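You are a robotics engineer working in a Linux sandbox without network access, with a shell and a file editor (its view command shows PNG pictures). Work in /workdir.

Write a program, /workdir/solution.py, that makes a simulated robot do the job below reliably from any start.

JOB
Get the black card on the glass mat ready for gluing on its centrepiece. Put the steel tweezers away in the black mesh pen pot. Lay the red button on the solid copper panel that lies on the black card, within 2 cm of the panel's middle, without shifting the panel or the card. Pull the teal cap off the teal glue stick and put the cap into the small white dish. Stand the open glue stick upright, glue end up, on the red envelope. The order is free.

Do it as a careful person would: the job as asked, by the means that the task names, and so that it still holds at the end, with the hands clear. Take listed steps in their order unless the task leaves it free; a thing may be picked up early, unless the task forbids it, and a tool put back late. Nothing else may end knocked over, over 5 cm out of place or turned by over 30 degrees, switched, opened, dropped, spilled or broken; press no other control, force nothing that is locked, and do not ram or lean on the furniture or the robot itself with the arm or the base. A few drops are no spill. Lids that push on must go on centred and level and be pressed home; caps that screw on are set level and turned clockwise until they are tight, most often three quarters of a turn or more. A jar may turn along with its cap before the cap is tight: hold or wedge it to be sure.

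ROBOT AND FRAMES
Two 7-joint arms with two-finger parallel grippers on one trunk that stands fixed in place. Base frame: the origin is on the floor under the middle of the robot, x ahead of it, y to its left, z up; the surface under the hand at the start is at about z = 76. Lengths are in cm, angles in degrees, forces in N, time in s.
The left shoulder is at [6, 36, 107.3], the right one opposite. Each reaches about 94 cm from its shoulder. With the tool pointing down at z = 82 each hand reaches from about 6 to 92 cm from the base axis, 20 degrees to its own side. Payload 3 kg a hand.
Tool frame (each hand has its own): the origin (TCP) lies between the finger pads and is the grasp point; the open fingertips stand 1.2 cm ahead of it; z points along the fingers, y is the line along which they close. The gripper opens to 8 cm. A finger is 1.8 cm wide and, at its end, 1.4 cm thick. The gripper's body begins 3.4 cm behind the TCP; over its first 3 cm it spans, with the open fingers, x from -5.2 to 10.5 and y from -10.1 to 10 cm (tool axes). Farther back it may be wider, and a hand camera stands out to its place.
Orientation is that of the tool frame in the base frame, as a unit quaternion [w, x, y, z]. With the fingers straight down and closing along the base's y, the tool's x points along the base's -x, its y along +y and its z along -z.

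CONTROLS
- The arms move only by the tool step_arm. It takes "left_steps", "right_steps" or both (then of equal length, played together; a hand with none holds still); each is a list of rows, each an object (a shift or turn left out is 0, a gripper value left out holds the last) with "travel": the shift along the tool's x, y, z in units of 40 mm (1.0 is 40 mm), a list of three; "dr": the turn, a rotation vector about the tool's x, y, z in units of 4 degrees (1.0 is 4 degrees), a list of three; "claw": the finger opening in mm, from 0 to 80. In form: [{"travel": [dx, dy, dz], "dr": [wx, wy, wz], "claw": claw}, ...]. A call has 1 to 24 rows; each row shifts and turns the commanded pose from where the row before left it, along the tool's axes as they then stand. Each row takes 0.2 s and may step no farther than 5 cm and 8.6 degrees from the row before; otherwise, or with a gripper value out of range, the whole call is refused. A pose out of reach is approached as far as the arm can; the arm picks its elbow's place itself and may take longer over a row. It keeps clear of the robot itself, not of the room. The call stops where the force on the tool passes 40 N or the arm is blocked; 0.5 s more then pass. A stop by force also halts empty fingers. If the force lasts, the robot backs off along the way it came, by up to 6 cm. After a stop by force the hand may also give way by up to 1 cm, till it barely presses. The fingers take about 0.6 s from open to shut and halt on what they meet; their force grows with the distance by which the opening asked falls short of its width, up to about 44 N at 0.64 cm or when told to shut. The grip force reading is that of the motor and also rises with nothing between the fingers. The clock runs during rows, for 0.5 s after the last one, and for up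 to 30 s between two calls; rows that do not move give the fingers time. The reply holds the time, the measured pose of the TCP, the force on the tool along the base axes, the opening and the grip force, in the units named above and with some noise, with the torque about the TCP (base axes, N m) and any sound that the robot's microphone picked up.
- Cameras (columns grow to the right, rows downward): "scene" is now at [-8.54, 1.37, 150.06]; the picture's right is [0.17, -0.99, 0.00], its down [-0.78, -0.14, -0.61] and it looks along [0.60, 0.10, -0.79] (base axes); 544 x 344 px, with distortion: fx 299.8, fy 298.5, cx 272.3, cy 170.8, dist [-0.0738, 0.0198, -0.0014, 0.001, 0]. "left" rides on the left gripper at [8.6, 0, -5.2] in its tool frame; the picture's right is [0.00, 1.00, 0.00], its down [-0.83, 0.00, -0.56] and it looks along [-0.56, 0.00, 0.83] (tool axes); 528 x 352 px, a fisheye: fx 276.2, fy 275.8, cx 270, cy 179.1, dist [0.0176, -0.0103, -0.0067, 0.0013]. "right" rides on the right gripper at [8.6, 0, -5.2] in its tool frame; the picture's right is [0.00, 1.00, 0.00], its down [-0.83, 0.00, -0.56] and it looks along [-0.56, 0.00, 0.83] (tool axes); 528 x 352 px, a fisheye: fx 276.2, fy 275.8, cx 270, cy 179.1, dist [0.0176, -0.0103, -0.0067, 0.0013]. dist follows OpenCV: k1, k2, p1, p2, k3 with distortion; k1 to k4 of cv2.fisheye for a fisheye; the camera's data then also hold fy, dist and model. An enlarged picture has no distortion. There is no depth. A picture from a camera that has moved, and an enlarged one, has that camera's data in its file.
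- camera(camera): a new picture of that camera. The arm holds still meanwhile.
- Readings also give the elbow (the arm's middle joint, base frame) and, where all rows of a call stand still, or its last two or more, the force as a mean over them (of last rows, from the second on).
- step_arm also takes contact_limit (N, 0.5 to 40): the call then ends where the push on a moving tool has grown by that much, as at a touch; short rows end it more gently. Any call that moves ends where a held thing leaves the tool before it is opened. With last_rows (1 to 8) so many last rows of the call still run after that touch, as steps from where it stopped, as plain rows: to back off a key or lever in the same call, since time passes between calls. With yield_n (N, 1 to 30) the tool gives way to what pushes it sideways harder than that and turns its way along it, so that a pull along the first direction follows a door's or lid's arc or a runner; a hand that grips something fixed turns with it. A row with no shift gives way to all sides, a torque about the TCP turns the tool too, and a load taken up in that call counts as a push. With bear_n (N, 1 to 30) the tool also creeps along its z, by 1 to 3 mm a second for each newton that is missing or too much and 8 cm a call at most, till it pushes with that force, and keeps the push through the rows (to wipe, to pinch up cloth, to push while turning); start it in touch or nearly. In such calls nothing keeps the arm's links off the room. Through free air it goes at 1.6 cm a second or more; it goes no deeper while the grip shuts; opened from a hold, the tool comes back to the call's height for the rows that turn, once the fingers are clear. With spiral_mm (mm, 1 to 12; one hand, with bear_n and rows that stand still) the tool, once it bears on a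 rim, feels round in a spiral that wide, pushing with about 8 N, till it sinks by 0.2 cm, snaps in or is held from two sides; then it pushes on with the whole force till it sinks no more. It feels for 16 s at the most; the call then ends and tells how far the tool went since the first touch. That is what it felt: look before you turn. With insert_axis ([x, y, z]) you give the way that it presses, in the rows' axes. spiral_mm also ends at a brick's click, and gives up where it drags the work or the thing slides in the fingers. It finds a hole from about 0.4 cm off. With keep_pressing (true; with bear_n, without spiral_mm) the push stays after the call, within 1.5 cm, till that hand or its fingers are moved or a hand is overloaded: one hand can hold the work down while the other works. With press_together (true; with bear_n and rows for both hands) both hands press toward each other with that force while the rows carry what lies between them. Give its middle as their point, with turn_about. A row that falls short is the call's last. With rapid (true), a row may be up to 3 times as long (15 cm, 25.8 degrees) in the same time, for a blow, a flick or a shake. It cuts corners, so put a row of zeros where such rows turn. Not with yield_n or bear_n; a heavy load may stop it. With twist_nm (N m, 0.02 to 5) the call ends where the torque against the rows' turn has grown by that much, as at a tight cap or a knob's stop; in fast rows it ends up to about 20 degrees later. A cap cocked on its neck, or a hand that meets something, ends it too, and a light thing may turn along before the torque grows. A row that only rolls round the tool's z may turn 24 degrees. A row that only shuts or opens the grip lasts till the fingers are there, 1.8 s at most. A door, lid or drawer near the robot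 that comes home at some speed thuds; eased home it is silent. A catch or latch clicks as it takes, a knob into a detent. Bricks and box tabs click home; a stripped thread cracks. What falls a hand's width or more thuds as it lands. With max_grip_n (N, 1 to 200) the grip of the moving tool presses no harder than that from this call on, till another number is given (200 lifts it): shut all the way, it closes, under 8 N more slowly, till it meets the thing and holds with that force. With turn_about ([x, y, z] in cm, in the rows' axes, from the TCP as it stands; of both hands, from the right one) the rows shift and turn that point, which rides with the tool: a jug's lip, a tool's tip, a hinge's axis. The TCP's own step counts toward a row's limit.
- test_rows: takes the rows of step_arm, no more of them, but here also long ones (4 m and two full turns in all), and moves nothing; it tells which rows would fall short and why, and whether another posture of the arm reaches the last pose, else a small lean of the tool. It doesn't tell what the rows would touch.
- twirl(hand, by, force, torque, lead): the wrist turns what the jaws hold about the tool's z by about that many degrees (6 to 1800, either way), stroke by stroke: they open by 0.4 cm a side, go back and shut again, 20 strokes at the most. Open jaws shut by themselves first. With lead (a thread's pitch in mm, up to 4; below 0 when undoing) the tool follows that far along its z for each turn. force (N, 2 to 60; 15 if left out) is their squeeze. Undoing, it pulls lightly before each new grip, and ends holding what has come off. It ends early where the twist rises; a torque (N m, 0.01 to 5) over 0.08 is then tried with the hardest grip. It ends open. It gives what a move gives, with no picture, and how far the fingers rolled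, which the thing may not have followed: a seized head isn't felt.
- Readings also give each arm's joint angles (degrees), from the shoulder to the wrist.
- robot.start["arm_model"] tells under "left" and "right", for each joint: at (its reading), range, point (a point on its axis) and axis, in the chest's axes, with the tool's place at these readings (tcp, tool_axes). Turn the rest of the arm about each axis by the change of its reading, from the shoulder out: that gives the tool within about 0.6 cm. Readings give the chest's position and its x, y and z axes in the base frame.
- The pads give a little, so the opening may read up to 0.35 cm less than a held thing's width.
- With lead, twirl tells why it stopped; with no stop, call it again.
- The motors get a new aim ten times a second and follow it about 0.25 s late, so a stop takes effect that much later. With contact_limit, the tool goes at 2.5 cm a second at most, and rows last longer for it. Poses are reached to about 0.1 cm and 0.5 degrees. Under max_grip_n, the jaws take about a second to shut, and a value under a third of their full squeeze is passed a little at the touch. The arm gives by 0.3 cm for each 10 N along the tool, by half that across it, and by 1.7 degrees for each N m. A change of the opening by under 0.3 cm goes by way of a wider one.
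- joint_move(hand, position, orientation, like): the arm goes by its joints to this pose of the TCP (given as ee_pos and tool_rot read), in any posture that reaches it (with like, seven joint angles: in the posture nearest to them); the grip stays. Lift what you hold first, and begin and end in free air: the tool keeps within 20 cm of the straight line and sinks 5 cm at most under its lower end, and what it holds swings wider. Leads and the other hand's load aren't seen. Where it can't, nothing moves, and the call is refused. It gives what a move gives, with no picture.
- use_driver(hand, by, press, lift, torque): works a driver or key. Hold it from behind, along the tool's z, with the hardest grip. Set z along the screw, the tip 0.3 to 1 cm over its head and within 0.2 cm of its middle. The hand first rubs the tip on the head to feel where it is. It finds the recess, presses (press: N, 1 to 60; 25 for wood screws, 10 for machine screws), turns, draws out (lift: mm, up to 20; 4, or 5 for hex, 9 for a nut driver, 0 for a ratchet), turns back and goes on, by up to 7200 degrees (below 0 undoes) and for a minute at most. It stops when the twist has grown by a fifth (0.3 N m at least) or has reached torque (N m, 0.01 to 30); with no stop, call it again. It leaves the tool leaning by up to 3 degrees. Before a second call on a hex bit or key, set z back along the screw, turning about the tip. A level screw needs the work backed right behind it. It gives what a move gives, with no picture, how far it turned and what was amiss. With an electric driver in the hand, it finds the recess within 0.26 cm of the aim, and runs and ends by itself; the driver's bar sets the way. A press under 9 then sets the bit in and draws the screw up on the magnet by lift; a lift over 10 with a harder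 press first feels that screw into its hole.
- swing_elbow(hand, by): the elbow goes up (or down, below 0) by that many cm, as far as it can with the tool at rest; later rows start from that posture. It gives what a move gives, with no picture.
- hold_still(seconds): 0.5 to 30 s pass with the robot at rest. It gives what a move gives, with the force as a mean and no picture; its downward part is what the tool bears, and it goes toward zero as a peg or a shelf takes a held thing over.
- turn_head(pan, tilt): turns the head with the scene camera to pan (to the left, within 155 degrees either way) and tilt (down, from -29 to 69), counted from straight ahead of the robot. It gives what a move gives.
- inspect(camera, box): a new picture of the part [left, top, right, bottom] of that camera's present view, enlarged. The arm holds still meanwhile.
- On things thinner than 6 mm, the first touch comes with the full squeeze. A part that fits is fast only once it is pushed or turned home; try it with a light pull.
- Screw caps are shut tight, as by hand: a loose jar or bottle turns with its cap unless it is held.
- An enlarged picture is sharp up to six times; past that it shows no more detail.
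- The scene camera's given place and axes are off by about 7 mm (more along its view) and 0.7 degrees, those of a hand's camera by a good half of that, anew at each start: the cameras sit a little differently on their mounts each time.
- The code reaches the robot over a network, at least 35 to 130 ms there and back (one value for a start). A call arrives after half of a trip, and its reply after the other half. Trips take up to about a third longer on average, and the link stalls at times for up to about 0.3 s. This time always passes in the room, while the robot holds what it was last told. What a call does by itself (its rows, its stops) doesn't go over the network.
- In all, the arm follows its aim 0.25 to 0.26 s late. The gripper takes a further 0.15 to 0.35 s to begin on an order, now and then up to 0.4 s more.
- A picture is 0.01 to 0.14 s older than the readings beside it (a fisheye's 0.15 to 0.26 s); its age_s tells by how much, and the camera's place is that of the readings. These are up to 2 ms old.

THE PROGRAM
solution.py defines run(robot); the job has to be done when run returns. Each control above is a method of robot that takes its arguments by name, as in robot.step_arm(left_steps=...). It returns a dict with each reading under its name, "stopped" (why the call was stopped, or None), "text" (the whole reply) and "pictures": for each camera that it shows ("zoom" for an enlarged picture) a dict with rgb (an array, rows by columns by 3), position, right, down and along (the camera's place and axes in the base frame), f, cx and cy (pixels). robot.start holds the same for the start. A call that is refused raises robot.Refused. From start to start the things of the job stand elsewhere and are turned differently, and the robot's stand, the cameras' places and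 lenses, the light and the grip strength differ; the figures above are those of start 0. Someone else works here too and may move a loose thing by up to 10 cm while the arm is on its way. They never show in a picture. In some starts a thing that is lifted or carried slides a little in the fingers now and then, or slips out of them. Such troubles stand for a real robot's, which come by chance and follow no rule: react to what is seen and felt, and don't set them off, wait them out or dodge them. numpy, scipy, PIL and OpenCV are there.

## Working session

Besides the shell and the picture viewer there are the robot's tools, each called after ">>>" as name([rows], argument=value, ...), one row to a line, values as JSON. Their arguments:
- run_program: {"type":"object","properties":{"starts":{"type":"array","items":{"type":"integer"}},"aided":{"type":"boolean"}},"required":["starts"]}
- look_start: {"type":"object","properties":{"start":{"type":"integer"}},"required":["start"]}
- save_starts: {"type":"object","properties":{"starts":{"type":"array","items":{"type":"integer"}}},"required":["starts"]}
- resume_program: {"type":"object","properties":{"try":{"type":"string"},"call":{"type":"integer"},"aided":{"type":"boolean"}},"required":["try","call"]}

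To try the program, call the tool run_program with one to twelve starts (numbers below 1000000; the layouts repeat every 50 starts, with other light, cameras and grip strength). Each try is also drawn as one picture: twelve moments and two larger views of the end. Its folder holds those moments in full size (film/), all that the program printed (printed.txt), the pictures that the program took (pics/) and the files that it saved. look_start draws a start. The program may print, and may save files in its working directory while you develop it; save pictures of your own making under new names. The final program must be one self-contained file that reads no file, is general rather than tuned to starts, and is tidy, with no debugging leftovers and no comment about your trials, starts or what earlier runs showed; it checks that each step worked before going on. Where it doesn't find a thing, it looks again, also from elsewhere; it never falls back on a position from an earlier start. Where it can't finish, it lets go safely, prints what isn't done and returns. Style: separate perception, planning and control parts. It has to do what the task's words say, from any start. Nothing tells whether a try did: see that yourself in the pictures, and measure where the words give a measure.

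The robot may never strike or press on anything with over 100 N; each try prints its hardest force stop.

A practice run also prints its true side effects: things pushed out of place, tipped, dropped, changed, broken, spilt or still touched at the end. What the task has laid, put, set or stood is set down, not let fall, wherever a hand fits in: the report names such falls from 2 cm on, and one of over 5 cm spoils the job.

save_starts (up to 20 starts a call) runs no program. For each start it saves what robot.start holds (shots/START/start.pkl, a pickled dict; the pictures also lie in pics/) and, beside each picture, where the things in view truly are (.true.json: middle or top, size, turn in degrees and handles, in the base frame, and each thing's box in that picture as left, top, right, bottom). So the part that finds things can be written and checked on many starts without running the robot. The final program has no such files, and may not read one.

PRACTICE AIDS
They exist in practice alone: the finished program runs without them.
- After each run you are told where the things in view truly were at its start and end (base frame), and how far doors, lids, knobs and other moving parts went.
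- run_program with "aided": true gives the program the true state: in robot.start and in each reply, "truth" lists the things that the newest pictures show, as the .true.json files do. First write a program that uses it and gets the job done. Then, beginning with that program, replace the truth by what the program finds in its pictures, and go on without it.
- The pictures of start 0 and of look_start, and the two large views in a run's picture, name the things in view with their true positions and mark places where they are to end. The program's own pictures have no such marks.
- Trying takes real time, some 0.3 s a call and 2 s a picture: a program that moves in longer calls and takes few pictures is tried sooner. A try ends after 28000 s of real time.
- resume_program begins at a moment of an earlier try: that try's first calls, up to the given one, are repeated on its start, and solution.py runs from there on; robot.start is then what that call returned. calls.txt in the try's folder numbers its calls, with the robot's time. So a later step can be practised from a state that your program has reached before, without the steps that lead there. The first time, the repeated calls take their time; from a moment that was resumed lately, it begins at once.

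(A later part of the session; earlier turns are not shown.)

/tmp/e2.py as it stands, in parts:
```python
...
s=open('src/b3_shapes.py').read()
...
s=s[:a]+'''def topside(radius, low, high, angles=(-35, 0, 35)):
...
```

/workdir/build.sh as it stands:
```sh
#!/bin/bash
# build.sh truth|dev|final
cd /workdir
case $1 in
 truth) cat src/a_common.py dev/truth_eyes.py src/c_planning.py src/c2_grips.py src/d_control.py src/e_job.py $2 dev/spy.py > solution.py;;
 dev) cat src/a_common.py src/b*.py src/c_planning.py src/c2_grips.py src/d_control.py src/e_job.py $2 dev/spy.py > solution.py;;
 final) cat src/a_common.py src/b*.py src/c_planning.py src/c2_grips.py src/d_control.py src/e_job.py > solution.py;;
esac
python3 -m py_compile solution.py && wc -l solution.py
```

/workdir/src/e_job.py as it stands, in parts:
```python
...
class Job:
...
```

View /tmp/m.png

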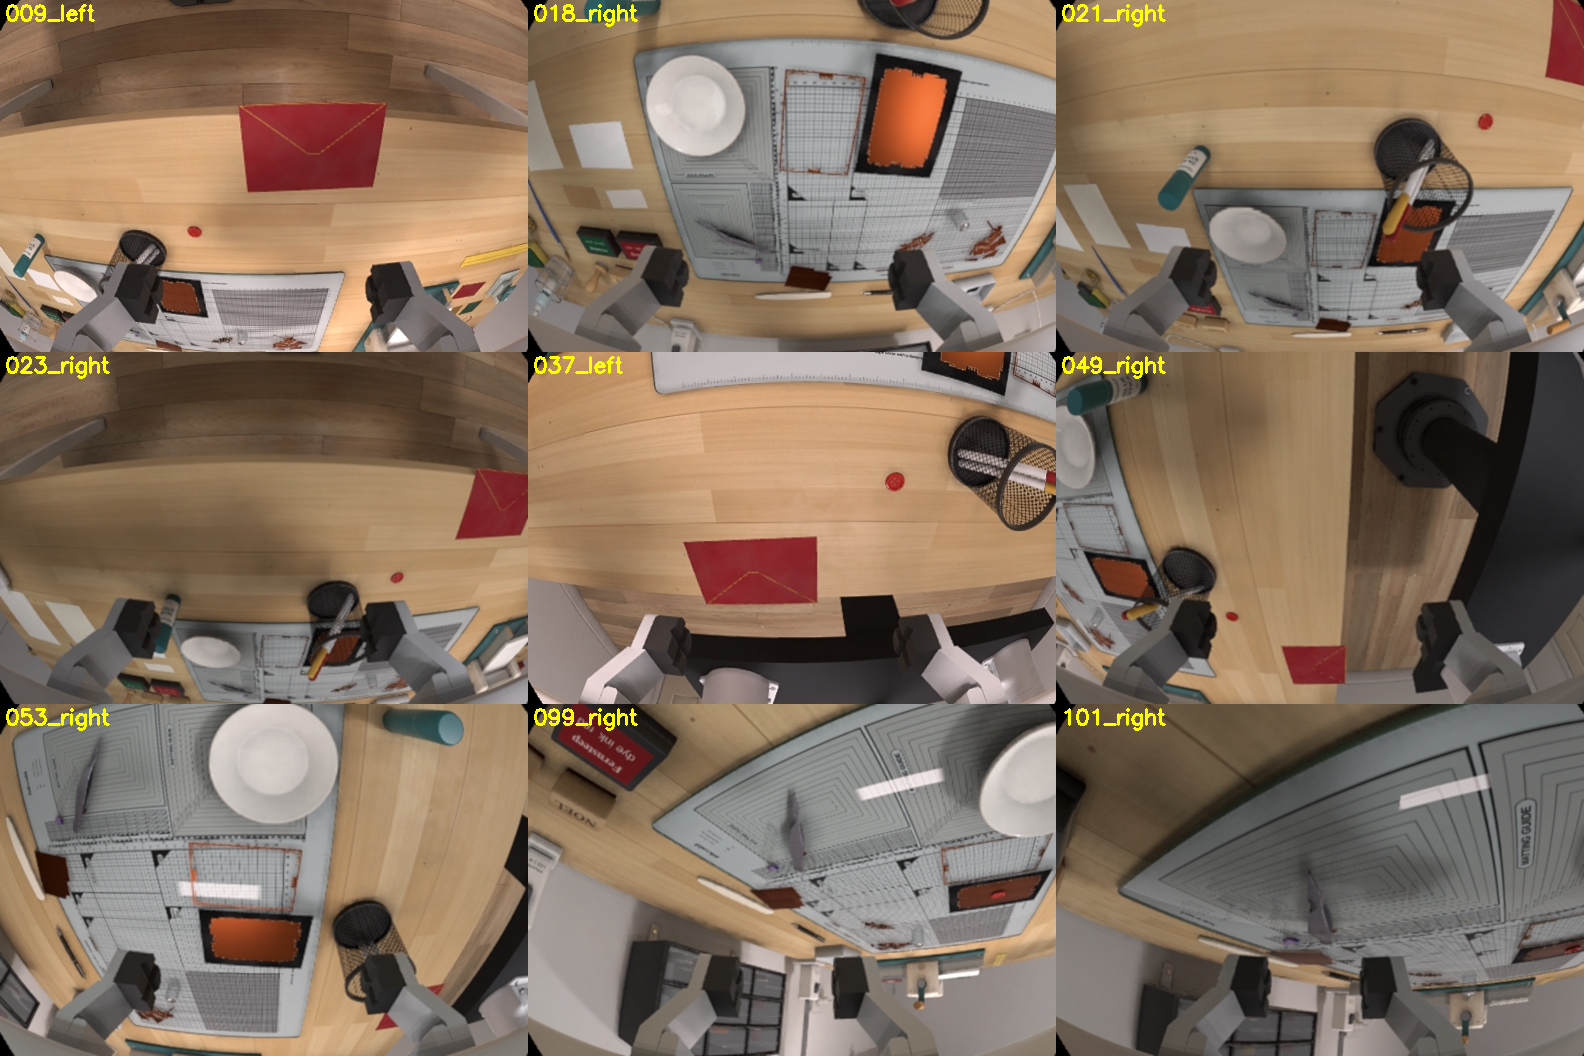

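```bash
cd /workdir && cat src/b5_eyes.py src/b2_search.py
```

```text
# ---- Finding the things ---------------------------------------------------------------

BALL = unit([d for d in itertools.product((-1, 0, 1), repeat=3) if any(d)])


def ball_bodies(balls):
    return list(balls[:, None, :3] + balls[:, None, 3:] * BALL)


def hand_bodies(pose, gap):
    """The fingers with their links, and the front of the hand in slices, as convex bodies."""
    boxes = [((-2.1, y, -6.5), (2.1, y + 1.5, -3.5)) for y in np.arange(-10.5, 10, 1.5)] + finger_boxes(gap)
    boxes += [((-0.9, side * (gap / 2 + 1.6), -3.5), (0.9, side * (gap / 2 + 3.6), -2.0)) for side in (-1, 1)]
    return [carry(pose, np.array(list(itertools.product(*zip(low, high))))) for low, high in boxes]


def shape_of(thing, held=False):
    if thing.on_edge:
        return SHAPES['tweezers on edge']
    name = thing.name if thing.name != 'stick' else 'capped stick' if thing.capped else 'open stick'
    return SHAPES['lying ' + name if thing.name in ('stick', 'cap') and not (thing.upright or held) else name]


def forms_of(name, stray=False):
    """The ways in which a thing may be found: flat or on edge, standing or lying, with or without its cap."""
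    if name == 'tweezers' and stray:
        return [Thing(name, np.eye(4), on_edge=on_edge) for on_edge in (False, True)]
    poses = [np.eye(4), turn(Y, 90)] if name in ('stick', 'cap') else [np.eye(4)]
    return [Thing(name, pose, capped) for pose in poses for capped in (False, True)[:1 + (name == 'stick')]]


def resting(pose, shape, level):
    """The pose nearest to this one in which the shape rests at a level."""
    swing = pose[:3, :3] @ shape.rest[:3, :3].T
    yaw = np.degrees(np.arctan2(swing[1, 0] - swing[0, 1], swing[0, 0] + swing[1, 1]))
    rested = turn(Z, yaw if len(shape.yaws) > 1 else 0) @ shape.rest
    rested[:3, 3] = pose[0, 3], pose[1, 3], level + shape.rest[2, 3]
    return rested


def bodies_of(thing):
    """The convex bodies that a thing hides."""
    pens = [(np.array(ends)[:, None] + (PEN_RADIUS + 0.2) * BALL).reshape(-1, 3) for ends in thing.pens]
    return [carry(thing.pose, shape_of(thing).hull)] + pens


def find_pens(views, pot, before):
    """(foot, top) of each pen in the pot. They lean as they did before unless the views tell otherwise."""
    poses = shift(pot.at) @ PEN_POSES
    lines = carry(poses, rod(0 * Z, PEN_LENGTH * Z, 6))
    red, yellow = (colour_likeness(views, patches, poses) for patches in PEN_PATCHES)
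    if before is not None:
        same = np.array(before.pens) + pot.at - before.at
        near = [np.abs(lines[:, [0, -1]] - pen).max((1, 2)) < 0.7 for pen in same]
        if all(likeness.max() < 0.6 or colour_likeness(views, patches[:1], poses[close]).max() > 0.55
               for likeness, patches, close in zip((red, yellow), PEN_PATCHES, near)):
            return [tuple(pen) for pen in same]
    reds, yellows = np.argsort(-red)[:150], np.argsort(-yellow)[:150]
    gaps = np.linalg.norm(lines[reds, None] - lines[yellows], axis=-1).min(-1)
    together = red[reds, None] + yellow[yellows] - (gaps < 1.7 * PEN_RADIUS)
    i, j = np.unravel_index(together.argmax(), together.shape)
    return [tuple(lines[best, [0, -1]]) for best in (reds[i], yellows[j])]


def cap_evidence(view, cap):
    """That the lying cap's z points to its closed end, which is lighter toward its top; the hollow end is darker."""
    axis, evidence = cap.pose[:3, 2], 0.0
    across = rod(-0.4 * np.cross(axis, Z), 0.4 * np.cross(axis, Z), 7)
    for way in (1, -1):
        end = cap.at + way * axis * CAP_LENGTH / 2
        facing = way * axis @ unit(view.eye - end)
        pixels = view.project(np.array([end + across + 0.25 * Z, end + across - 0.55 * Z]))
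        if facing > 0.33 and view.sample(view.open, pixels).min() > 0.5:
            upper, lower = np.median(view.sample(view.rgb, pixels).mean(-1), 1) + 1
            evidence += way * facing ** 2 * np.clip(np.log(upper / lower) + 0.06, -0.3, 0.3)
    return evidence


def label_evidence(view, stick):
    """That the lying capped stick's z points to its cap: only the other half bears the white label."""
    angles, shades, shown = np.arange(-110, 111, 5), [], True
    outward = heading(180 + angles)[:, None] @ stick.pose[:3, :3].T
    for low, high in ((1.9, 3.5), (CAPPED_LENGTH - 3.5, CAPPED_LENGTH - 1.9)):
        places = carry(stick.pose, topside(STICK_RADIUS, low, high, angles))
        pixels, facing = view.project(places), (outward * unit(view.eye - places)).sum(-1)
        shades.append(np.log(np.median(view.sample(view.rgb[..., 0], pixels), 1) + 10))
        shown &= ((facing > 0.4) & (view.sample(view.open, pixels) > 0.5)).all(1)
    contrast = shades[0] - shades[1]
    return (np.sign(contrast) * ramp(np.abs(contrast), 0.25, 0.7) * shown).mean()


def tell_ends_apart(views, thing, before):
    """The lying cap or capped stick the right way round, by all that has been seen of it in this place."""
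    weigh, middle = (cap_evidence, 0.0) if thing.name == 'cap' else (label_evidence, CAPPED_LENGTH / 2)
    evidence = sum(view.trust(thing.at) * weigh(view, thing) for view in views)
    if before is not None and level_distance(*(t.at + middle * t.pose[:3, 2] for t in (before, thing))) < 1.5:
        evidence += (before.evidence + 0.001) * (before.pose[:3, 2] @ thing.pose[:3, 2])
    reverse = shift(2 * middle * Z) @ turn(X, 180)
    return replace(thing, pose=thing.pose @ reverse if evidence < 0 else thing.pose, evidence=abs(evidence))


def tell_way_up(views, cap, before):
    """The standing cap the right way up: seen from above, its mouth is darker in the middle than on the rim."""
    top = cap.at + Z * CAP_LENGTH / 2
    spokes = top + heading(np.arange(0, 360, 30))[:, None] * np.c_[[0.2, 0.4, 0.6, 0.9, 1.0, 1.1, 1.2, 1.3]]
    hollow = 0.01 * (before is not None and before.mouth_up)
    for view in views:
        pixels = view.project(spokes)
        if unit(view.eye - top)[2] > 0.7 and view.sample(view.open, pixels).min() > 0.5:
            teal = view.sample(view.balanced, pixels) @ [-1, 0.5, 0.5]
            hollow += view.trust(top) * np.sign(0.75 * np.median(teal[:, 3:].max(1)) - np.median(teal[:, :3]))
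    return replace(cap, pose=cap.pose @ turn(X, 180)) if hollow > 0 else cap


def fit_lengthwise(views, held, slide=0.0):
    """The pose and likeness of the held stick or tweezers, if they have slid by about so much along themselves."""
    axis = Z if held.name == 'stick' else X
    shape = replace(shape_of(held, held=True), least_seen=0.3, crispness=0.6)
    start = held.pose @ shift(slide * axis)
    return refine(views, shape, start, start, np.r_[axis, 0, 0, 0][None], 0.4, stiffness=0.03)


class Eyes:
    """Takes pictures with the hands' cameras and finds the things in them."""

    NEAR = 14.0   # how far a close look searches around the place where a thing was
    SIGHT = 22.0  # beyond this, a close look sees a thing at too flat an angle to tell its place

    def __init__(self, robot, arms):
        self.robot, self.arms = robot, arms
        self.cameras = {arm: Camera() for arm in arms}
        self.mat = None

    def take(self, arm):
        """A view without the robot itself in it."""
        time.sleep(0.3)  # a picture is older than the readings beside it
        view = View(self.robot.camera(camera=arm.side)['pictures'][arm.side], self.cameras[arm])
        bodies = hand_bodies(arm.pose, arm.gap)
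        for other in self.arms:
            if other is not arm:
                bodies += hand_bodies(other.pose, other.gap) + ball_bodies(other.model.all_balls(other.posture))
        return view.without(bodies)

    def loads(self):
        return [body for arm in self.arms if arm.load for body in bodies_of(arm.held())]

    def level(self, points, dish=None):
        """The height of the desk, the mat or the dish's floor under points."""
        local = (points - self.mat[:3, 3]) @ self.mat[:3, :2]
        levels = np.where((np.abs(local) < np.divide(MAT_SIZE, 2)).all(-1), MAT, DESK)
        if dish is not None:
            levels = np.where(level_distance(points, dish.at) < DISH_RADIUS - 0.5, dish.at[2] + DISH_FLOOR, levels)
        return levels

    def area(self, around=None, strip=False):
        """The desk's middle part or the bare strip all along its near edge, or what of them lies near a point."""
        x, y, _ = self.mat[:3, 3]
        strip = strip or around is not None and not -50 < around[1] - y < 40
        depth, right, left = (-11, 88, 80) if strip else (22, 50, 40)
        low, high = np.array([x - DESK_EDGE + 0.3, y - right]), np.array([x + depth, y + left])
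        if around is not None:
            low, high = np.maximum(low, around[:2] - self.NEAR), np.minimum(high, around[:2] + self.NEAR)
        return low[0], high[0], low[1], high[1]

    def plain_part(self, area):
        """As wide as an area, but clear of the desk's edge and the mat, which have dark lines of their own."""
        x = self.mat[0, 3]
        return (x - DESK_EDGE + 3.0, x - MAT_SIZE[1] / 2 - 2.5, *area[2:])

    def calibrate(self, views):
        """Learns the cameras' colours and mounts and the mat's place, once. Returns whether these are known."""
        if self.mat is None:
            for camera in self.cameras.values():
                balance_colours(views, camera)
            mat, likeness = locate(views, SHAPES['mat'], WORK_AREA, lambda points: MAT)
            if likeness < SHAPES['mat'].enough:
                return False
            self.mat = mat
            align_mounts(views, list(self.cameras.values()), self.level)
            self.mat = refine(views, SHAPES['mat'], mat, mat, level_motions(SHAPES['mat']), 0.8)[0]
        return True

    def best_fit(self, views, forms, areas, things, wariness=0.0):
        """The thing in whichever of its forms fits best, if any fits well enough. things: what is believed."""
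        before, fits = things.get(forms[0].name), []
        dish = things.get('dish') if forms[0].name in ('cap', 'button') else None
        for form, area in itertools.product(forms, areas):
            shape = shape_of(form)
            alike = before is not None and (before.capped, before.upright) == (form.capped, form.upright)
            expected = resting(before.pose, shape, self.level(before.at, dish)) if alike else None
            area = self.plain_part(area) if form.on_edge else area
            pose, likeness = locate(views, shape, area, lambda points: self.level(points, dish), expected)
            margin = likeness - shape.enough - 0.2 * (before is not None and before.capped != form.capped)
            if pose is not None and margin > wariness:
                fits.append((margin, replace(form, pose=pose)))
        return max(fits, key=lambda fit: fit[0])[1] if fits else None

    def find(self, views, forms, areas, believed, found, wariness=0.0):
        """One thing, or None. believed: the things as they were; found: those that these views have shown."""
        name = forms[0].name
        before, things = believed.get(name), {**believed, **found}
        if name == 'tweezers' and before is not None and not before.upright and 'pot' in believed and 'pot' in things:
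            # The mesh hides tweezers that were stood in the pot: they are there unless they lie elsewhere.
            fallen = self.best_fit(views, forms_of(name), areas, things)
            return fallen or replace(before, pose=shift(things['pot'].at - believed['pot'].at) @ before.pose)
        thing = self.best_fit(views, forms, areas, things, wariness)
        if thing is not None and name == 'pot':
            thing.pens = find_pens(views, thing, before)
        if thing is not None and thing.lying and (name == 'cap' or thing.capped):
            thing = tell_ends_apart(views, thing, before)
        elif thing is not None and name == 'cap':
            thing = tell_way_up(views, thing, before)
        return thing

    def survey(self, views, believed, held, strays, guess):
        """All the things that the views show, the tall ones first since they hide others.

        strays: the things that may have fallen, and rolled to the desk's ends if they are round.
        With guess, a poorer fit will do; a close look has to bear it out before the thing is touched.
        """
        views, found = [view.without(self.loads()) for view in views], {'mat': Thing('mat', self.mat)}
        for name in ('pot', 'stick', 'dish', 'cap', 'envelope', 'panel', 'button', 'tweezers'):
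            if name in held or name == 'cap' and 'stick' in found and found['stick'].capped:
                continue
            areas = [self.area(), self.area(strip=True)] if name in strays & ROLLING else [self.area()]
            wariness = -0.15 if guess else 0.06 * (name in strays & ROLLING)
            thing = self.find(views, forms_of(name, name in strays), areas, believed, found, wariness)
            if thing is not None:
                found[name] = thing
                if name in ('pot', 'stick', 'cap'):
                    views = [view.without(bodies_of(thing)) for view in views]
        return found

    def close_look(self, arm, name, believed):
        """The named thing, if a new picture shows it near its place, and the tall things that have been moved."""
        view, found = self.take(arm).without(self.loads()), {}
        for other in ('pot', 'stick', name):
            if other in believed:
                before = believed[other]
                thing = self.find([view], [before], [self.area(before.at)], believed, found)
                if thing is not None and (other == name or level_distance(thing.at, before.at) > 2.0
                                          and level_distance(thing.at, view.eye) < self.SIGHT):
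                    found[other] = thing
                view = view.without(bodies_of(found.get(other, before)))
            if other == name:
                break
        return found

    def look_at_load(self, holder, taker):
        """The stick or the tweezers as they really lie in the holder's fingers: they may have slid lengthwise."""
        held = holder.held()
        pose, _ = fit_lengthwise([self.take(holder), self.take(taker)], held)
        if held.name == 'stick' and apart(pose, held.pose)[0] < 0.75:
            return holder.load  # the height of the grip is known better than the pictures tell it
        return replace(held, pose=inverse(holder.pose) @ pose)

    def hangs_low(self, arm):
        """Whether the held stick is seen far lower in the fingers than it was gripped."""
        views, held = [self.take(arm)], arm.held()
        return fit_lengthwise(views, held, -2.7)[1] > fit_lengthwise(views, held)[1]


# ---- Fitting shapes to pictures -------------------------------------------------------

@dataclass
class Shape:
    """What a thing looks like, in its own frame."""
    hull: np.ndarray      # points whose convex hull is its outline
    colour: str           # that tells its inside from the outside along the outline
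    patches: list         # (colour, points, weight); a weight below 0 means that the colour does not belong there
    spacing: float        # of the places at which a search tries it
    enough: float         # the likeness at which it counts as found
    yaws: range = (0,)    # in which a search tries it
    rest: np.ndarray = field(default_factory=lambda: np.eye(4))  # its pose on a surface, first patch over the origin
    least_seen: float = 0.4  # the share of it that has to be in view
    crispness: float = 0.5   # the share of its likeness that rests on its outline

    @property
    def middle(self):
        return self.hull.mean(0)

    @property
    def reach(self):
        return np.linalg.norm(self.hull - self.middle, axis=1).max()


def level_grid(area, spacing, height):
    x0, x1, y0, y1 = area
    xs, ys = np.meshgrid(np.arange(x0, x1, spacing), np.arange(y0, y1, spacing))
    return np.stack([xs, ys, np.full(xs.shape, height)], -1)


def outline(shape, pose, view, count=48):
    """Points along the outline that a view sees, and their outward directions, in the shape's frame."""
    eye = carry(inverse(pose), view.eye[None])[0]
    axes = frame(eye, shape.middle - eye, np.array([0.8, 0.5, 0.33]))[:3, :3]
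    local = (shape.hull - eye) @ axes
    flat = local[:, :2] / np.maximum(local[:, 2:], 0.5)
    corners = cv2.convexHull(flat.astype(np.float32), returnPoints=False)[:, 0]
    corners = np.r_[corners, corners[0]]
    run = np.r_[0, np.cumsum(np.linalg.norm(np.diff(flat[corners], axis=0), axis=1))]
    places = np.interp((np.arange(count) + 0.5) / count * run[-1], run, np.arange(len(run)))
    starts, ends = shape.hull[corners[places.astype(int)]], shape.hull[corners[places.astype(int) + 1]]
    points = starts + (ends - starts) * (places % 1)[:, None]
    across = unit(np.cross(ends - starts, points - eye))
    return points, across * np.sign(((points - shape.middle) * across).sum(1, keepdims=True))


def pooled(sightings, prior=0.25):
    """The mean of what several views show, each as (values, whether seen, trust); what none shows is the prior."""
    doubt = 0.04
    total = sum(trust * (values * seen).mean(-1) for values, seen, trust in sightings)
    weight = sum(trust * seen.mean(-1) for _, seen, trust in sightings)
    return (total + doubt * prior) / (weight + doubt)


def colour_likeness(views, patches, poses, least_seen=0.5):
    """For each pose, from 0 to 1: how well the patches have their colours, if that share of them is in view."""
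    likeness, shares = np.ones(len(poses)), []
    for colour, points, weight in patches:
        places = carry(poses, points)
        sightings = [view.sighting(colour, places) for view in views]
        likeness *= np.maximum(0, (weight < 0) + weight * pooled(sightings, prior=0.25 * (weight > 0)))
        shares.append(np.minimum(1, sum(seen * trust[:, None] for _, seen, trust in sightings) / 0.15).mean(1))
    return likeness ** (1 / len(patches)) * np.minimum(1, np.mean(shares, 0) / least_seen) ** 2


def edge_likeness(views, shape, poses, blur):
    """For each of some poses that lie close together, from 0 to 1: how well the outline runs along edges."""
    typical, sightings = poses[len(poses) // 2], []
    for view in views:
        points, outward = outline(shape, typical, view)
        width = np.maximum(blur, 1.4 * view.distance(carry(typical, points)) / view.focal[0])[:, None]
        pixels = view.project(carry(poses, np.vstack([points - width * outward, points + width * outward])))
        inner, outer = np.split(np.log(view.sample(view.balanced, pixels) + 0.05), 2, axis=1)
        step = inner - outer
        step = step.mean(-1) ** 2 + 6 * step.var(-1)
        inner, outer = np.split(view.sample(view.colours[shape.colour], pixels), 2, axis=1)
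        seen = np.minimum(*np.split(view.sample(view.open, pixels), 2, axis=1))
        sightings.append(((step / (step + 0.04) + inner - outer) / 2, seen, view.trust(poses[:, :3, 3])))
    return np.maximum(pooled(sightings), 0)


def refine(views, shape, pose, about, motions, first_step, stiffness=0.0):
    """The best pose nearby, and its likeness.

    motions: the ways in which it may move (shifts and turns in the frame about), each scaled to about 1 cm.
    stiffness: the likeness that a move by 1 cm has to gain.
    """
    ticks = np.array(list(itertools.product(range(-2, 3), repeat=len(motions))))
    amounts, step = np.zeros(len(motions)), first_step
    while True:
        tried = amounts + step * ticks
        poses = about @ as_pose(tried @ motions) @ inverse(about) @ pose
        likeness = (colour_likeness(views, shape.patches, poses, shape.least_seen) ** (1 - shape.crispness)
                    * edge_likeness(views, shape, poses, 0.7 * step) ** shape.crispness)
        best = np.argmax(likeness - stiffness * np.linalg.norm(tried, axis=1))
        if step < 0.06:
            return poses[best], likeness[best]
        amounts, step = tried[best], step / 2


def level_motions(shape):
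    """The ways in which a shape can move on the desk and look different."""
    return np.diag([1, 1, 0, 0, 0, 70 / shape.reach])[[0, 1, 5] if len(shape.yaws) > 1 else [0, 1]]


def distinct_best(poses, likeness, shape, count):
    """The best poses that are not near each other."""
    places, chosen = carry(poses, shape.hull), []
    while len(chosen) < count and likeness.max(initial=0) > 0.35:
        best = likeness.argmax()
        chosen.append(poses[best])
        likeness = np.where(np.abs(places - places[best]).max((1, 2)) < 0.6 + shape.reach / 4, 0, likeness)
    return chosen


def locate(views, shape, area, level, expected=None):
    """Where a shape that rests within an area fits best: (pose, likeness), or (None, 0).

    level gives the height of the surface at points. The expected pose gets the benefit of the doubt.
    """
    grid = level_grid(area, shape.spacing, DESK)
    grid[..., 2] = level(grid)
    colour, points, _ = shape.patches[0]
    keys = grid + Z * carry(shape.rest, points)[:, 2].mean()
    shown = np.array([pooled([view.sighting(colour, row[:, None]) for view in views], prior=0.0) for row in keys])
    spots = grid[cv2.dilate(shown.astype(np.float32), np.ones((3, 3))) > 0.35]
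    places = np.tile(np.eye(4), (len(spots), 1, 1))
    places[:, :3, 3] = spots
    starts = [] if expected is None else [expected]
    if len(spots):
        poses = [places @ turn(Z, yaw) @ shape.rest for yaw in shape.yaws]
        likeness = [colour_likeness(views, shape.patches, stack, shape.least_seen) for stack in poses]
        starts += distinct_best(np.concatenate(poses), np.concatenate(likeness), shape, 6)
    fits = [(0.0, None, 0.0)]
    for start in starts:
        about = shift(carry(start, shape.middle[None])[0])
        pose, likeness = refine(views, shape, start, about, level_motions(shape), max(0.4, shape.spacing / 2))
        as_expected = start is expected and apart(pose, start)[0] < 0.8
        if carry(pose, shape.middle[None])[0, 0] > area[0]:
            fits.append((likeness + 0.025 * as_expected, pose, likeness + 0.08 * as_expected))
    return max(fits, key=lambda fit: fit[0])[1:]
```

```bash
cd /workdir && cat src/b3_shapes.py; sed -n 1,14p src/c2_grips.py; sed -n 47,150p src/c2_grips.py; sed -n 420,441p src/e_job.py; cat > dev/x_short.py <<'E'

MOST_PICKS = 1
GOALS = {'tweezers': GOALS['tweezers'], 'button': GOALS['button'], 'stick': GOALS['stick'], 'cap': GOALS['cap']}
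_ww = Job.wants_work
Job.wants_work = lambda s, n: n == 'tweezers' and _ww(s, n)
_sv = Job.survey
def _survey(s):
    if not s.things: _sv(s)
Job.survey = _survey
E
./build.sh dev dev/x_short.py
```

```text
# ---- What the things look like --------------------------------------------------------

def rings(*circles, count=12):
    """Points on circles about the z axis, each given as (radius, height)."""
    return np.vstack([radius * heading(np.arange(count) * 360 / count) + height * Z for radius, height in circles])


def turned_hull(*circles):
    return rings(*circles, count=40)


def border(size, outward, spacing=3.0):
    """Points all round a level rectangle, so far outside of it."""
    half = np.r_[np.divide(size, 2) + outward, 0]
    points = np.unique(box_points(-half, half + Z, spacing) * [1, 1, 0], axis=0)
    return points[np.isclose(np.abs(points), half)[:, :2].any(1)]


def rod(start, end, count):
    return np.linspace(start, end, count)


def mirrored(*points):
    return np.array([(x, side * y, z) for x, y, z in points for side in (-1, 1)])


def tweezers_shape():
    top = mirrored((-5.8, 0.06, -0.1), (-2, 0.4, 0.2), (0.6, 0.62, 0.25),
                   (3, 0.52, 0.1), (5.6, 0.42, -0.1), (6, 0.22, -0.15))
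    body = mirrored(*rod((-1, 0.25, 0.25), (3.5, 0.2, 0), 6))
    legs = np.vstack([rod((-4.8, 0, -0.1), (-2.8, 0, 0), 4), mirrored(*rod((-2.2, 0.12, 0.1), (-1, 0.2, 0.2), 2))])
    around = mirrored((-3.5, 0.9, 0), (-2, 1.2, 0), (0, 1.4, 0), (2, 1.4, 0),
                      (4, 1.2, 0), (5.5, 1.1, 0), (6.6, 0.2, -0.2))
    handle = mirrored(*rod((4.3, 0.26, 0), (5.6, 0.22, -0.1), 3))
    beside_point = mirrored(*rod((-4.6, 0.42, -0.1), (-5.8, 0.3, -0.1), 3))
    patches = [('steel', body, 1), ('steel', legs, 1), ('steel', handle, 1),
               ('steel', around, -1.3), ('steel', beside_point, -0.8)]
    return Shape(np.vstack([top, top * [1, 1, 0] - 0.2 * Z]), 'steel', patches, 0.45, 0.6, range(0, 360, 6),
                 shift(TWEEZERS_HEIGHT / 2 * Z), least_seen=0.85, crispness=0.25)


def edgewise(tweezers):
    """Tweezers on the edges of their legs show little but the dark slot between these; both ends look alike."""
    axis = 0.35 * Z
    patches = [(colour, rod(axis + low * X, axis + high * X, 5), weight) for colour, low, high, weight in (
        ('dark line', -1.5, 1.5, 1), ('dark line', -5.4, -3.0, 1), ('dark line', 3.0, 5.4, 1), ('black', -1.3, 1.3, 1),
        ('dark line', -7.6, -6.6, -1), ('dark line', 6.6, 7.6, -1))]
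    around = mirrored(*((x, 1.8 - 0.025 * x ** 2, 0) for x in np.linspace(-5.5, 5.5, 6)))
    patches += [('dark line', around[side::2], -1.3) for side in (0, 1)]
    return replace(tweezers, hull=carry(shift(axis) @ turn(X, 90), tweezers.hull), colour='dark line',
                   patches=patches, spacing=0.35, enough=0.66, yaws=range(0, 180, 6))


def stick_shape(capped):
    label = ('teal or label', rod(0.6 * Z, 5.6 * Z, 6), 1)
    if capped:
        hull = turned_hull((STICK_RADIUS, 0), (CAP_RADIUS, CAPPED_LENGTH))
        patches = [('teal', rings((0.7, 7.0), (0.7, 9.3), count=6), 1), label, ('teal', rings((2.3, 8.5)), -1)]
    else:
        hull = turned_hull((STICK_RADIUS, 0), (STICK_RADIUS, STICK_SHOULDER), (GLUE_RADIUS, STICK_LENGTH))
        patches = [('teal', rings((1.05, 6.1)), 1), ('white', rings((0.5, 8.4), count=6), 1), label,
                   ('teal', rings((2.3, 5.0)), -1)]
    return Shape(hull, 'teal', patches, 0.45, 0.48, least_seen=0.85)


def topside(radius, low, high, angles=(-35, 0, 35)):
    """For each angle, a row of points along the upper side of a round thing that lies with its x down."""
    return radius * heading(180 + np.array(angles))[:, None] + rod(low * Z, high * Z, 5)


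def lying(shape, patches=None):
    """A round shape on its side."""
    patches = [(colour, points.reshape(-1, 3), weight) for colour, points, weight in patches or shape.patches]
    key = patches[0][1][:, 2].mean()
    low, high = shape.hull[:, 2].min(), shape.hull[:, 2].max()
    beyond = [('teal', rod((0, -0.6, z), (0, 0.6, z), 3), -1) for z in (low - 1.5, high + 1.5)]
    return replace(shape, patches=patches + beyond, enough=max(shape.enough, 0.55), yaws=range(0, 360, 12),
                   rest=shift((-key, 0, CAP_RADIUS)) @ turn(Y, 90))


def sheet_shape(size, colour, surround, spacing, enough, rest=0.0):
    """A flat rectangle; surround is the patch just outside of it."""
    inside = np.vstack([border(size, -size[1] / 12, size[1] / 4), border(size, -size[1] / 3.5, size[1] / 4)])
    patches = [(colour, inside, 1), surround]
    return Shape(border(size, 0, 100), colour, patches, spacing, enough, range(0, 180, 10), shift(rest * Z))


SHAPES = {
    'mat': sheet_shape(MAT_SIZE, 'grey', ('grey', border(MAT_SIZE, 3.0, 8), -1), 3.0, 0.45),
    'envelope': sheet_shape(ENVELOPE_SIZE, 'red', ('red', border(ENVELOPE_SIZE, 0.9), -1.5), 1.2, 0.62),
    'panel': sheet_shape(PANEL_SIZE, 'copper', ('black', border(PANEL_SIZE, 0.65), 1), 0.8, 0.6, rest=0.1),
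    'dish': Shape(turned_hull((DISH_RADIUS, DISH_HEIGHT), (3.0, 0)), 'white',
                  [('white', rings((3.0, DISH_HEIGHT), (4.7, DISH_HEIGHT)), 1),
                   ('white', rings((6.4, DISH_HEIGHT), count=24), -0.7)], 0.8, 0.58),
    'pot': Shape(turned_hull((POT_RADIUS, POT_HEIGHT), (POT_RADIUS, POT_HEIGHT - 0.4), (POT_FOOT_RADIUS, 0)), 'black',
                 [('black', rings((1.8, POT_FLOOR), (3.1, POT_FLOOR)), 1),
                  ('black', rings((3.85, POT_HEIGHT - 0.15), count=24), 1),
                  ('black', rings((5.0, 0), count=24), -1)], 0.4, 0.5),
    'button': Shape(turned_hull((0.9, 0.08), (BUTTON_RADIUS, 0.2), (BUTTON_RADIUS, 0.3), (0.9, 0.43)), 'scarlet',
                    [('scarlet or glare', rings((0.35, BUTTON_HEIGHT), (0.8, BUTTON_HEIGHT), count=8), 1),
                     ('scarlet', rings((1.7, 0.1), count=24), -3)], 0.4, 0.62, least_seen=0.8),
    'tweezers': tweezers_shape(),
    'capped stick': stick_shape(True),
    'open stick': stick_shape(False),
    'cap': Shape(turned_hull((CAP_RADIUS, -CAP_LENGTH / 2), (CAP_RADIUS, CAP_LENGTH / 2)), 'teal',
                 [('teal', rings((0.7, -1.1), (0.7, 1.1), count=6), 1), ('teal', rings((2.4, 0.5)), -1)], 0.5, 0.58,
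                 rest=shift(CAP_LENGTH / 2 * Z), least_seen=0.8),
}
SHAPES['tweezers on edge'] = edgewise(SHAPES['tweezers'])
SHAPES['lying cap'] = lying(SHAPES['cap'])
SHAPES['lying capped stick'] = lying(SHAPES['capped stick'])
SHAPES['lying open stick'] = lying(SHAPES['open stick'], [('teal', topside(STICK_RADIUS, 0.35, 1.15), 1),
                                                          ('teal or label', topside(STICK_RADIUS, 2.0, 6.0), 1),
                                                          ('grey', topside(GLUE_RADIUS, 7.0, 8.3), 1),
                                                          ('teal', mirrored(*rod((0, 2.3, 1), (0, 2.3, 8), 5)), -1)])

# A pen stands on the pot's floor by the wall and leans on the far side of the rim; its z points to its cap.
PEN_POSES = np.array([frame(foot, 3.02 * heading(bearing) + POT_HEIGHT * Z - foot, Z)
                      for bearing in range(0, 360, 3) for skew in range(-48, 49, 6)
                      for foot in [0.64 * Z - 2.95 * heading(bearing - skew)]])
PEN_PATCHES = [[(colour, rings(*((0.3, PEN_LENGTH - back) for back in (0.4, 1.6, 2.8, 4.0)), count=4), 1),
                ('grey', rings(*((0.25, height) for height in (2.5, 4.5, 6.5, 8.0, 9.2)), count=3), 1),
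                (colour, rings((1.2, PEN_LENGTH - 1), (1.2, PEN_LENGTH - 3), count=6), -0.7)]
               for colour in ('red', 'yellow')]
# ---- Where to put the hand: candidate reaches for each step of the job ----------------

CAP_GRIP_PITCH, CAP_GRIP_HEIGHT = 45.0, 8.5
BODY_GRIP_PITCH, BODY_GRIP_HEIGHT = 20.0, 4.5
HANDLE_GRIP = 5.0  # from the tweezers' middle
PULL = 3.4
MOST_SLIDE = 3.2  # of a load in the fingers
YAWS = range(0, 360, 15)
HOVER = {'button': 3.0, 'tweezers': 12.0, 'stick': 8.0, 'cap': 11.0}  # how high a thing is carried
OPENING = {'button': 4.2, 'tweezers': 3.4, 'stick': 5.0, 'cap': 4.6}
RELEASE = {'button': 1.8, 'tweezers': 1.0, 'stick': 1.8, 'cap': 1.0}  # by how much the fingers open to let go
WIDTH = {'button': (1.6, 2.4), 'tweezers': (0.12, 1.5), 'stick': (2.0, 2.8), 'cap': (2.0, 3.6)}




def button_grips(button):
    """The more the hand leans, the less of the thin button its fingers get."""
    return [from_above(flat_grip(button.at, yaw, lean), abs(lean) / 15 + (lean / 12) ** 2)
            for yaw in YAWS for lean in (0, 6, 12, 18, 24, 30, -6, -12, -20, -30, -42)]


def tweezers_grips(tweezers):
    along, under = tweezers.pose[:3, 0], tweezers.at - Z * TWEEZERS_HEIGHT / 2
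    return [from_above(flat_grip(under + along * offset, bearing(along) + about, lean, roll),
                       abs(lean) / 20 + abs(roll) / 3 + about / 90 + cost)
            for about in (0, 180) for lean in (0, 8, 14, 20, 26, 31, -10, -20, -30)
            for offset, cost in ((0, 0.0), (-1.2, 0.4), (-3.0, 4.0), (3.0, 8.0)) for roll in (0, -5, 5)]


def standing_grips(thing):
    """On the upright cap from above, on the capped stick by its cap, on the open stick by its body."""
    if thing.name == 'cap':
        upper_half = shift(thing.at + 0.7 * Z)
        kinds = [(45, 0, 0.7), (45, 0.5, 2.5)]
        if not thing.mouth_up:  # else it has to be laid down before it can be stood up
            kinds += [(25, 0, 0.0), (0, 0, 0.8)]
        return [from_above(backed(upper_half @ turn(Z, yaw) @ POINTING_DOWN @ turn(Y, lean), short), cost)
                for yaw in YAWS for lean, short, cost in kinds]
    pitch, height = (CAP_GRIP_PITCH, CAP_GRIP_HEIGHT) if thing.capped else (BODY_GRIP_PITCH + 4, BODY_GRIP_HEIGHT)
    return [Reach([lifted(backed(pose, 7), 4), backed(pose, 4.2), pose])
            for yaw in YAWS for pose in [shift(thing.at) @ turn(Z, yaw) @ side_grip(pitch, height)]]


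def lying_grips(thing):
    """On the lying stick or cap. A grip in which it cannot be stood up only serves to lay it somewhere better."""
    axis, reaches = thing.pose[:3, 2], []
    places = [(along, 0.5) for along in (BODY_GRIP_HEIGHT, 5.3, 3.7, 2.3, 1.0, 7.5)]
    if thing.name == 'cap':
        places = [(along, over) for over in (0.5, 1.05) for along in (0.45, 0.1)]
    for (rank, (along, over)), way, lean in itertools.product(enumerate(places), (1, -1), (30, 22, 0, -22, -45)):
        grip = frame(thing.at + along * axis + over * Z, -Z, way * axis) @ turn(Y, -lean)
        stands = can_stand(replace(thing, pose=inverse(grip) @ thing.pose))
        reaches.append(from_above(grip, 0.4 * rank + abs(lean - 22) / 40 + 6 * (not stands)))
    if thing.name == 'cap':
        reaches += [from_above(frame(thing.at + 0.5 * Z, -Z, way * np.cross(axis, Z)) @ turn(Y, -lean), 8.0)
                    for way in (1, -1) for lean in (22, 0, -22)]
    return reaches


def toes(opening):
    """The outer corners of the fingertips in the tool frame."""
    return np.array([(x, side * (opening / 2 + 1.4), FINGERTIP) for x in (-0.9, 0.9) for side in (-1, 1)])


def over_ledge(grip, opening, thing, mat):
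    """How far the open fingertips would stand out over the desk's edge, or onto the mat from beside it."""
    corners = carry(grip, toes(opening))
    within = (np.divide(MAT_SIZE, 2) - np.abs(carry(inverse(mat.pose), np.vstack([thing.at, corners]))[:, :2])).min(1)
    onto_mat = within[1:].max() + 0.5 if within[0] < 0 else 0.0
    return max(0.0, onto_mat, mat.at[0] - DESK_EDGE - corners[:, 0].min()) * (corners[:, 2].min() < MAT + 0.5)


def turn_about(point, angle):
    return shift(point) @ turn(Z, angle) @ shift(-point)


def squared(thing, grip):
    """A lying thing as the closing fingers turn it."""
    if not thing.lying:
        return thing
    axis = thing.pose[:3, 0 if thing.name == 'tweezers' else 2]
    slant = (bearing(grip[:3, 1]) - bearing(axis) + 45) % 90 - 45
    return replace(thing, pose=turn_about(carry(grip, FINGERTIP * Z[None])[0], slant) @ thing.pose)


def slanted(reaches, thing, room):
    """The same grips at a slant to a lying thing, where it has room to be turned square."""
    options, balls = [], thing.balls()
    for reach, slant in itertools.product(reaches, (-42, -22, 22, 42)):
        swing = turn_about(carry(reach.poses[-1], FINGERTIP * Z[None])[0], slant)
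        poses = [swing @ pose for pose in reach.poses]
        before, after = (room.distance(carry(pose, balls[:, :3])) - balls[:, 3]
                         for pose in (thing.pose, squared(thing, poses[-1]).pose))
        if after.min() > min(0.0, before.min() - 0.3):
            options.append(Reach(poses, reach.cost + abs(slant) / 20))
    return options


def grips_on(thing, opening, mat, slant_in=None):
    """Ways to pick a thing up, as reaches through a far look, a near look and the grip.

    slant_in: the room, if the grips are to be at a slant.
    """
    round_grips = standing_grips if thing.upright else lying_grips
    reaches = {'button': button_grips, 'tweezers': tweezers_grips}.get(thing.name, round_grips)(thing)
    if slant_in is not None and thing.lying:
        reaches = slanted(reaches, thing, slant_in)
    return [replace(reach, cost=reach.cost + 3 * over_ledge(reach.poses[-1], opening, thing, mat)) for reach in reaches]


def can_stand(load):
    """Whether a held thing can be put right side up in the grip that the hand has on it."""
    hand = inverse(load.pose)
    if load.name == 'stick':
        return hand[2, 2] < -0.25 and hand[2, 0] > 0 and hand[2, 3] > 3.5
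    return load.name != 'cap' or hand[2, 2] < -0.45

                elif todo:
                    self.setbacks = picks[todo[0]]
                    picks[todo[0]] += 1
                    checked = False
                    self.pick(todo[0])
                elif not checked:
                    stale = True
                else:
                    break
                self.setbacks = 0
            except Setback as setback:
                print(f'setback: {setback}')
                self.setbacks += 1
                stale = stale or isinstance(setback, LostSight)
                if isinstance(setback, Slip):
                    self.note_slip(setback.thing)


def run(robot):
    job = Job(robot)
    job.work()
    job.finish()
2248 solution.py
```

>>> run_program(starts=[45], aided=true)

```text
start 45: the program ran to its end; ended at 137 s after 63 calls; force stops 0; side effects: none; picture: runs/072_start45/film.png
truly, at the start (base frame, cm): steel craft tweezers middle [91.6, -17.2, 76.8], turned -122.0 degrees; pen pot middle [59.5, 2.0, 80.9], turned -72.0 degrees; button middle [55.3, 11.6, 76.2], turned 144.0 degrees; copper spacer panel middle [73.7, 4.5, 76.6], turned -93.0 degrees; glue stick middle [60.0, -23.0, 80.3], turned -90.0 degrees; small dish middle [71.4, -18.3, 77.7], turned 29.0 degrees; red envelope middle [42.3, 27.5, 76.0], turned 92.0 degrees; glue stick cap middle [60.0, -23.0, 84.1], turned -90.0 degrees; yellow gel pen cap middle [60.1, -1.6, 86.8], turned -72.0 degrees; red gel pen cap middle [61.1, -1.2, 86.7], turned -72.0 degrees; red gel pen middle [60.2, 1.5, 82.3], turned -72.0 degrees; yellow gel pen middle [59.2, 1.1, 82.3], turned -72.0 degrees; white background panel middle [76.5, -35.0, 76.0], turned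 -92.0 degrees; black card panel middle [73.7, 4.7, 76.5], turned -94.0 degrees
truly, at the end (base frame, cm): pen pot middle [59.5, 2.0, 80.9], turned -72.0 degrees; button middle [55.3, 11.6, 76.2], turned 144.0 degrees; copper spacer panel middle [73.7, 4.5, 76.6], turned -93.0 degrees; glue stick middle [60.0, -23.0, 80.3], turned -90.0 degrees; small dish middle [71.4, -18.3, 77.7], turned 29.0 degrees; red envelope middle [42.3, 27.5, 76.0], turned 92.0 degrees; craft glue bottle middle [57.7, -67.0, 77.5], turned -90.0 degrees; glue stick cap middle [60.0, -23.0, 84.1], turned -90.0 degrees; cream card base middle [72.5, -50.5, 76.0], turned -88.0 degrees
truly, parts that move: tweezer leg turns from 0 (shut) to 4 (open) degrees: -0 at the start, -0 to -0 on the way, -0 at the end; sliding press bed slides from 0 (shut) to 170 (open) mm: 0 at the start, 0 to 0 on the way, 0 at the end; press crank turns from 0 (shut) to 360 (open) degrees: 0 at the start, 0 to 0 on the way, 0 at the end
[58] setback: missed the tweezers
[63] NOT done: the tweezers in the pen pot
[63] NOT done: the button on the middle of the copper panel
[63] NOT done: the open glue stick upright on the envelope
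[63] NOT done: the cap in the dish
[63] cpu 22.9
```

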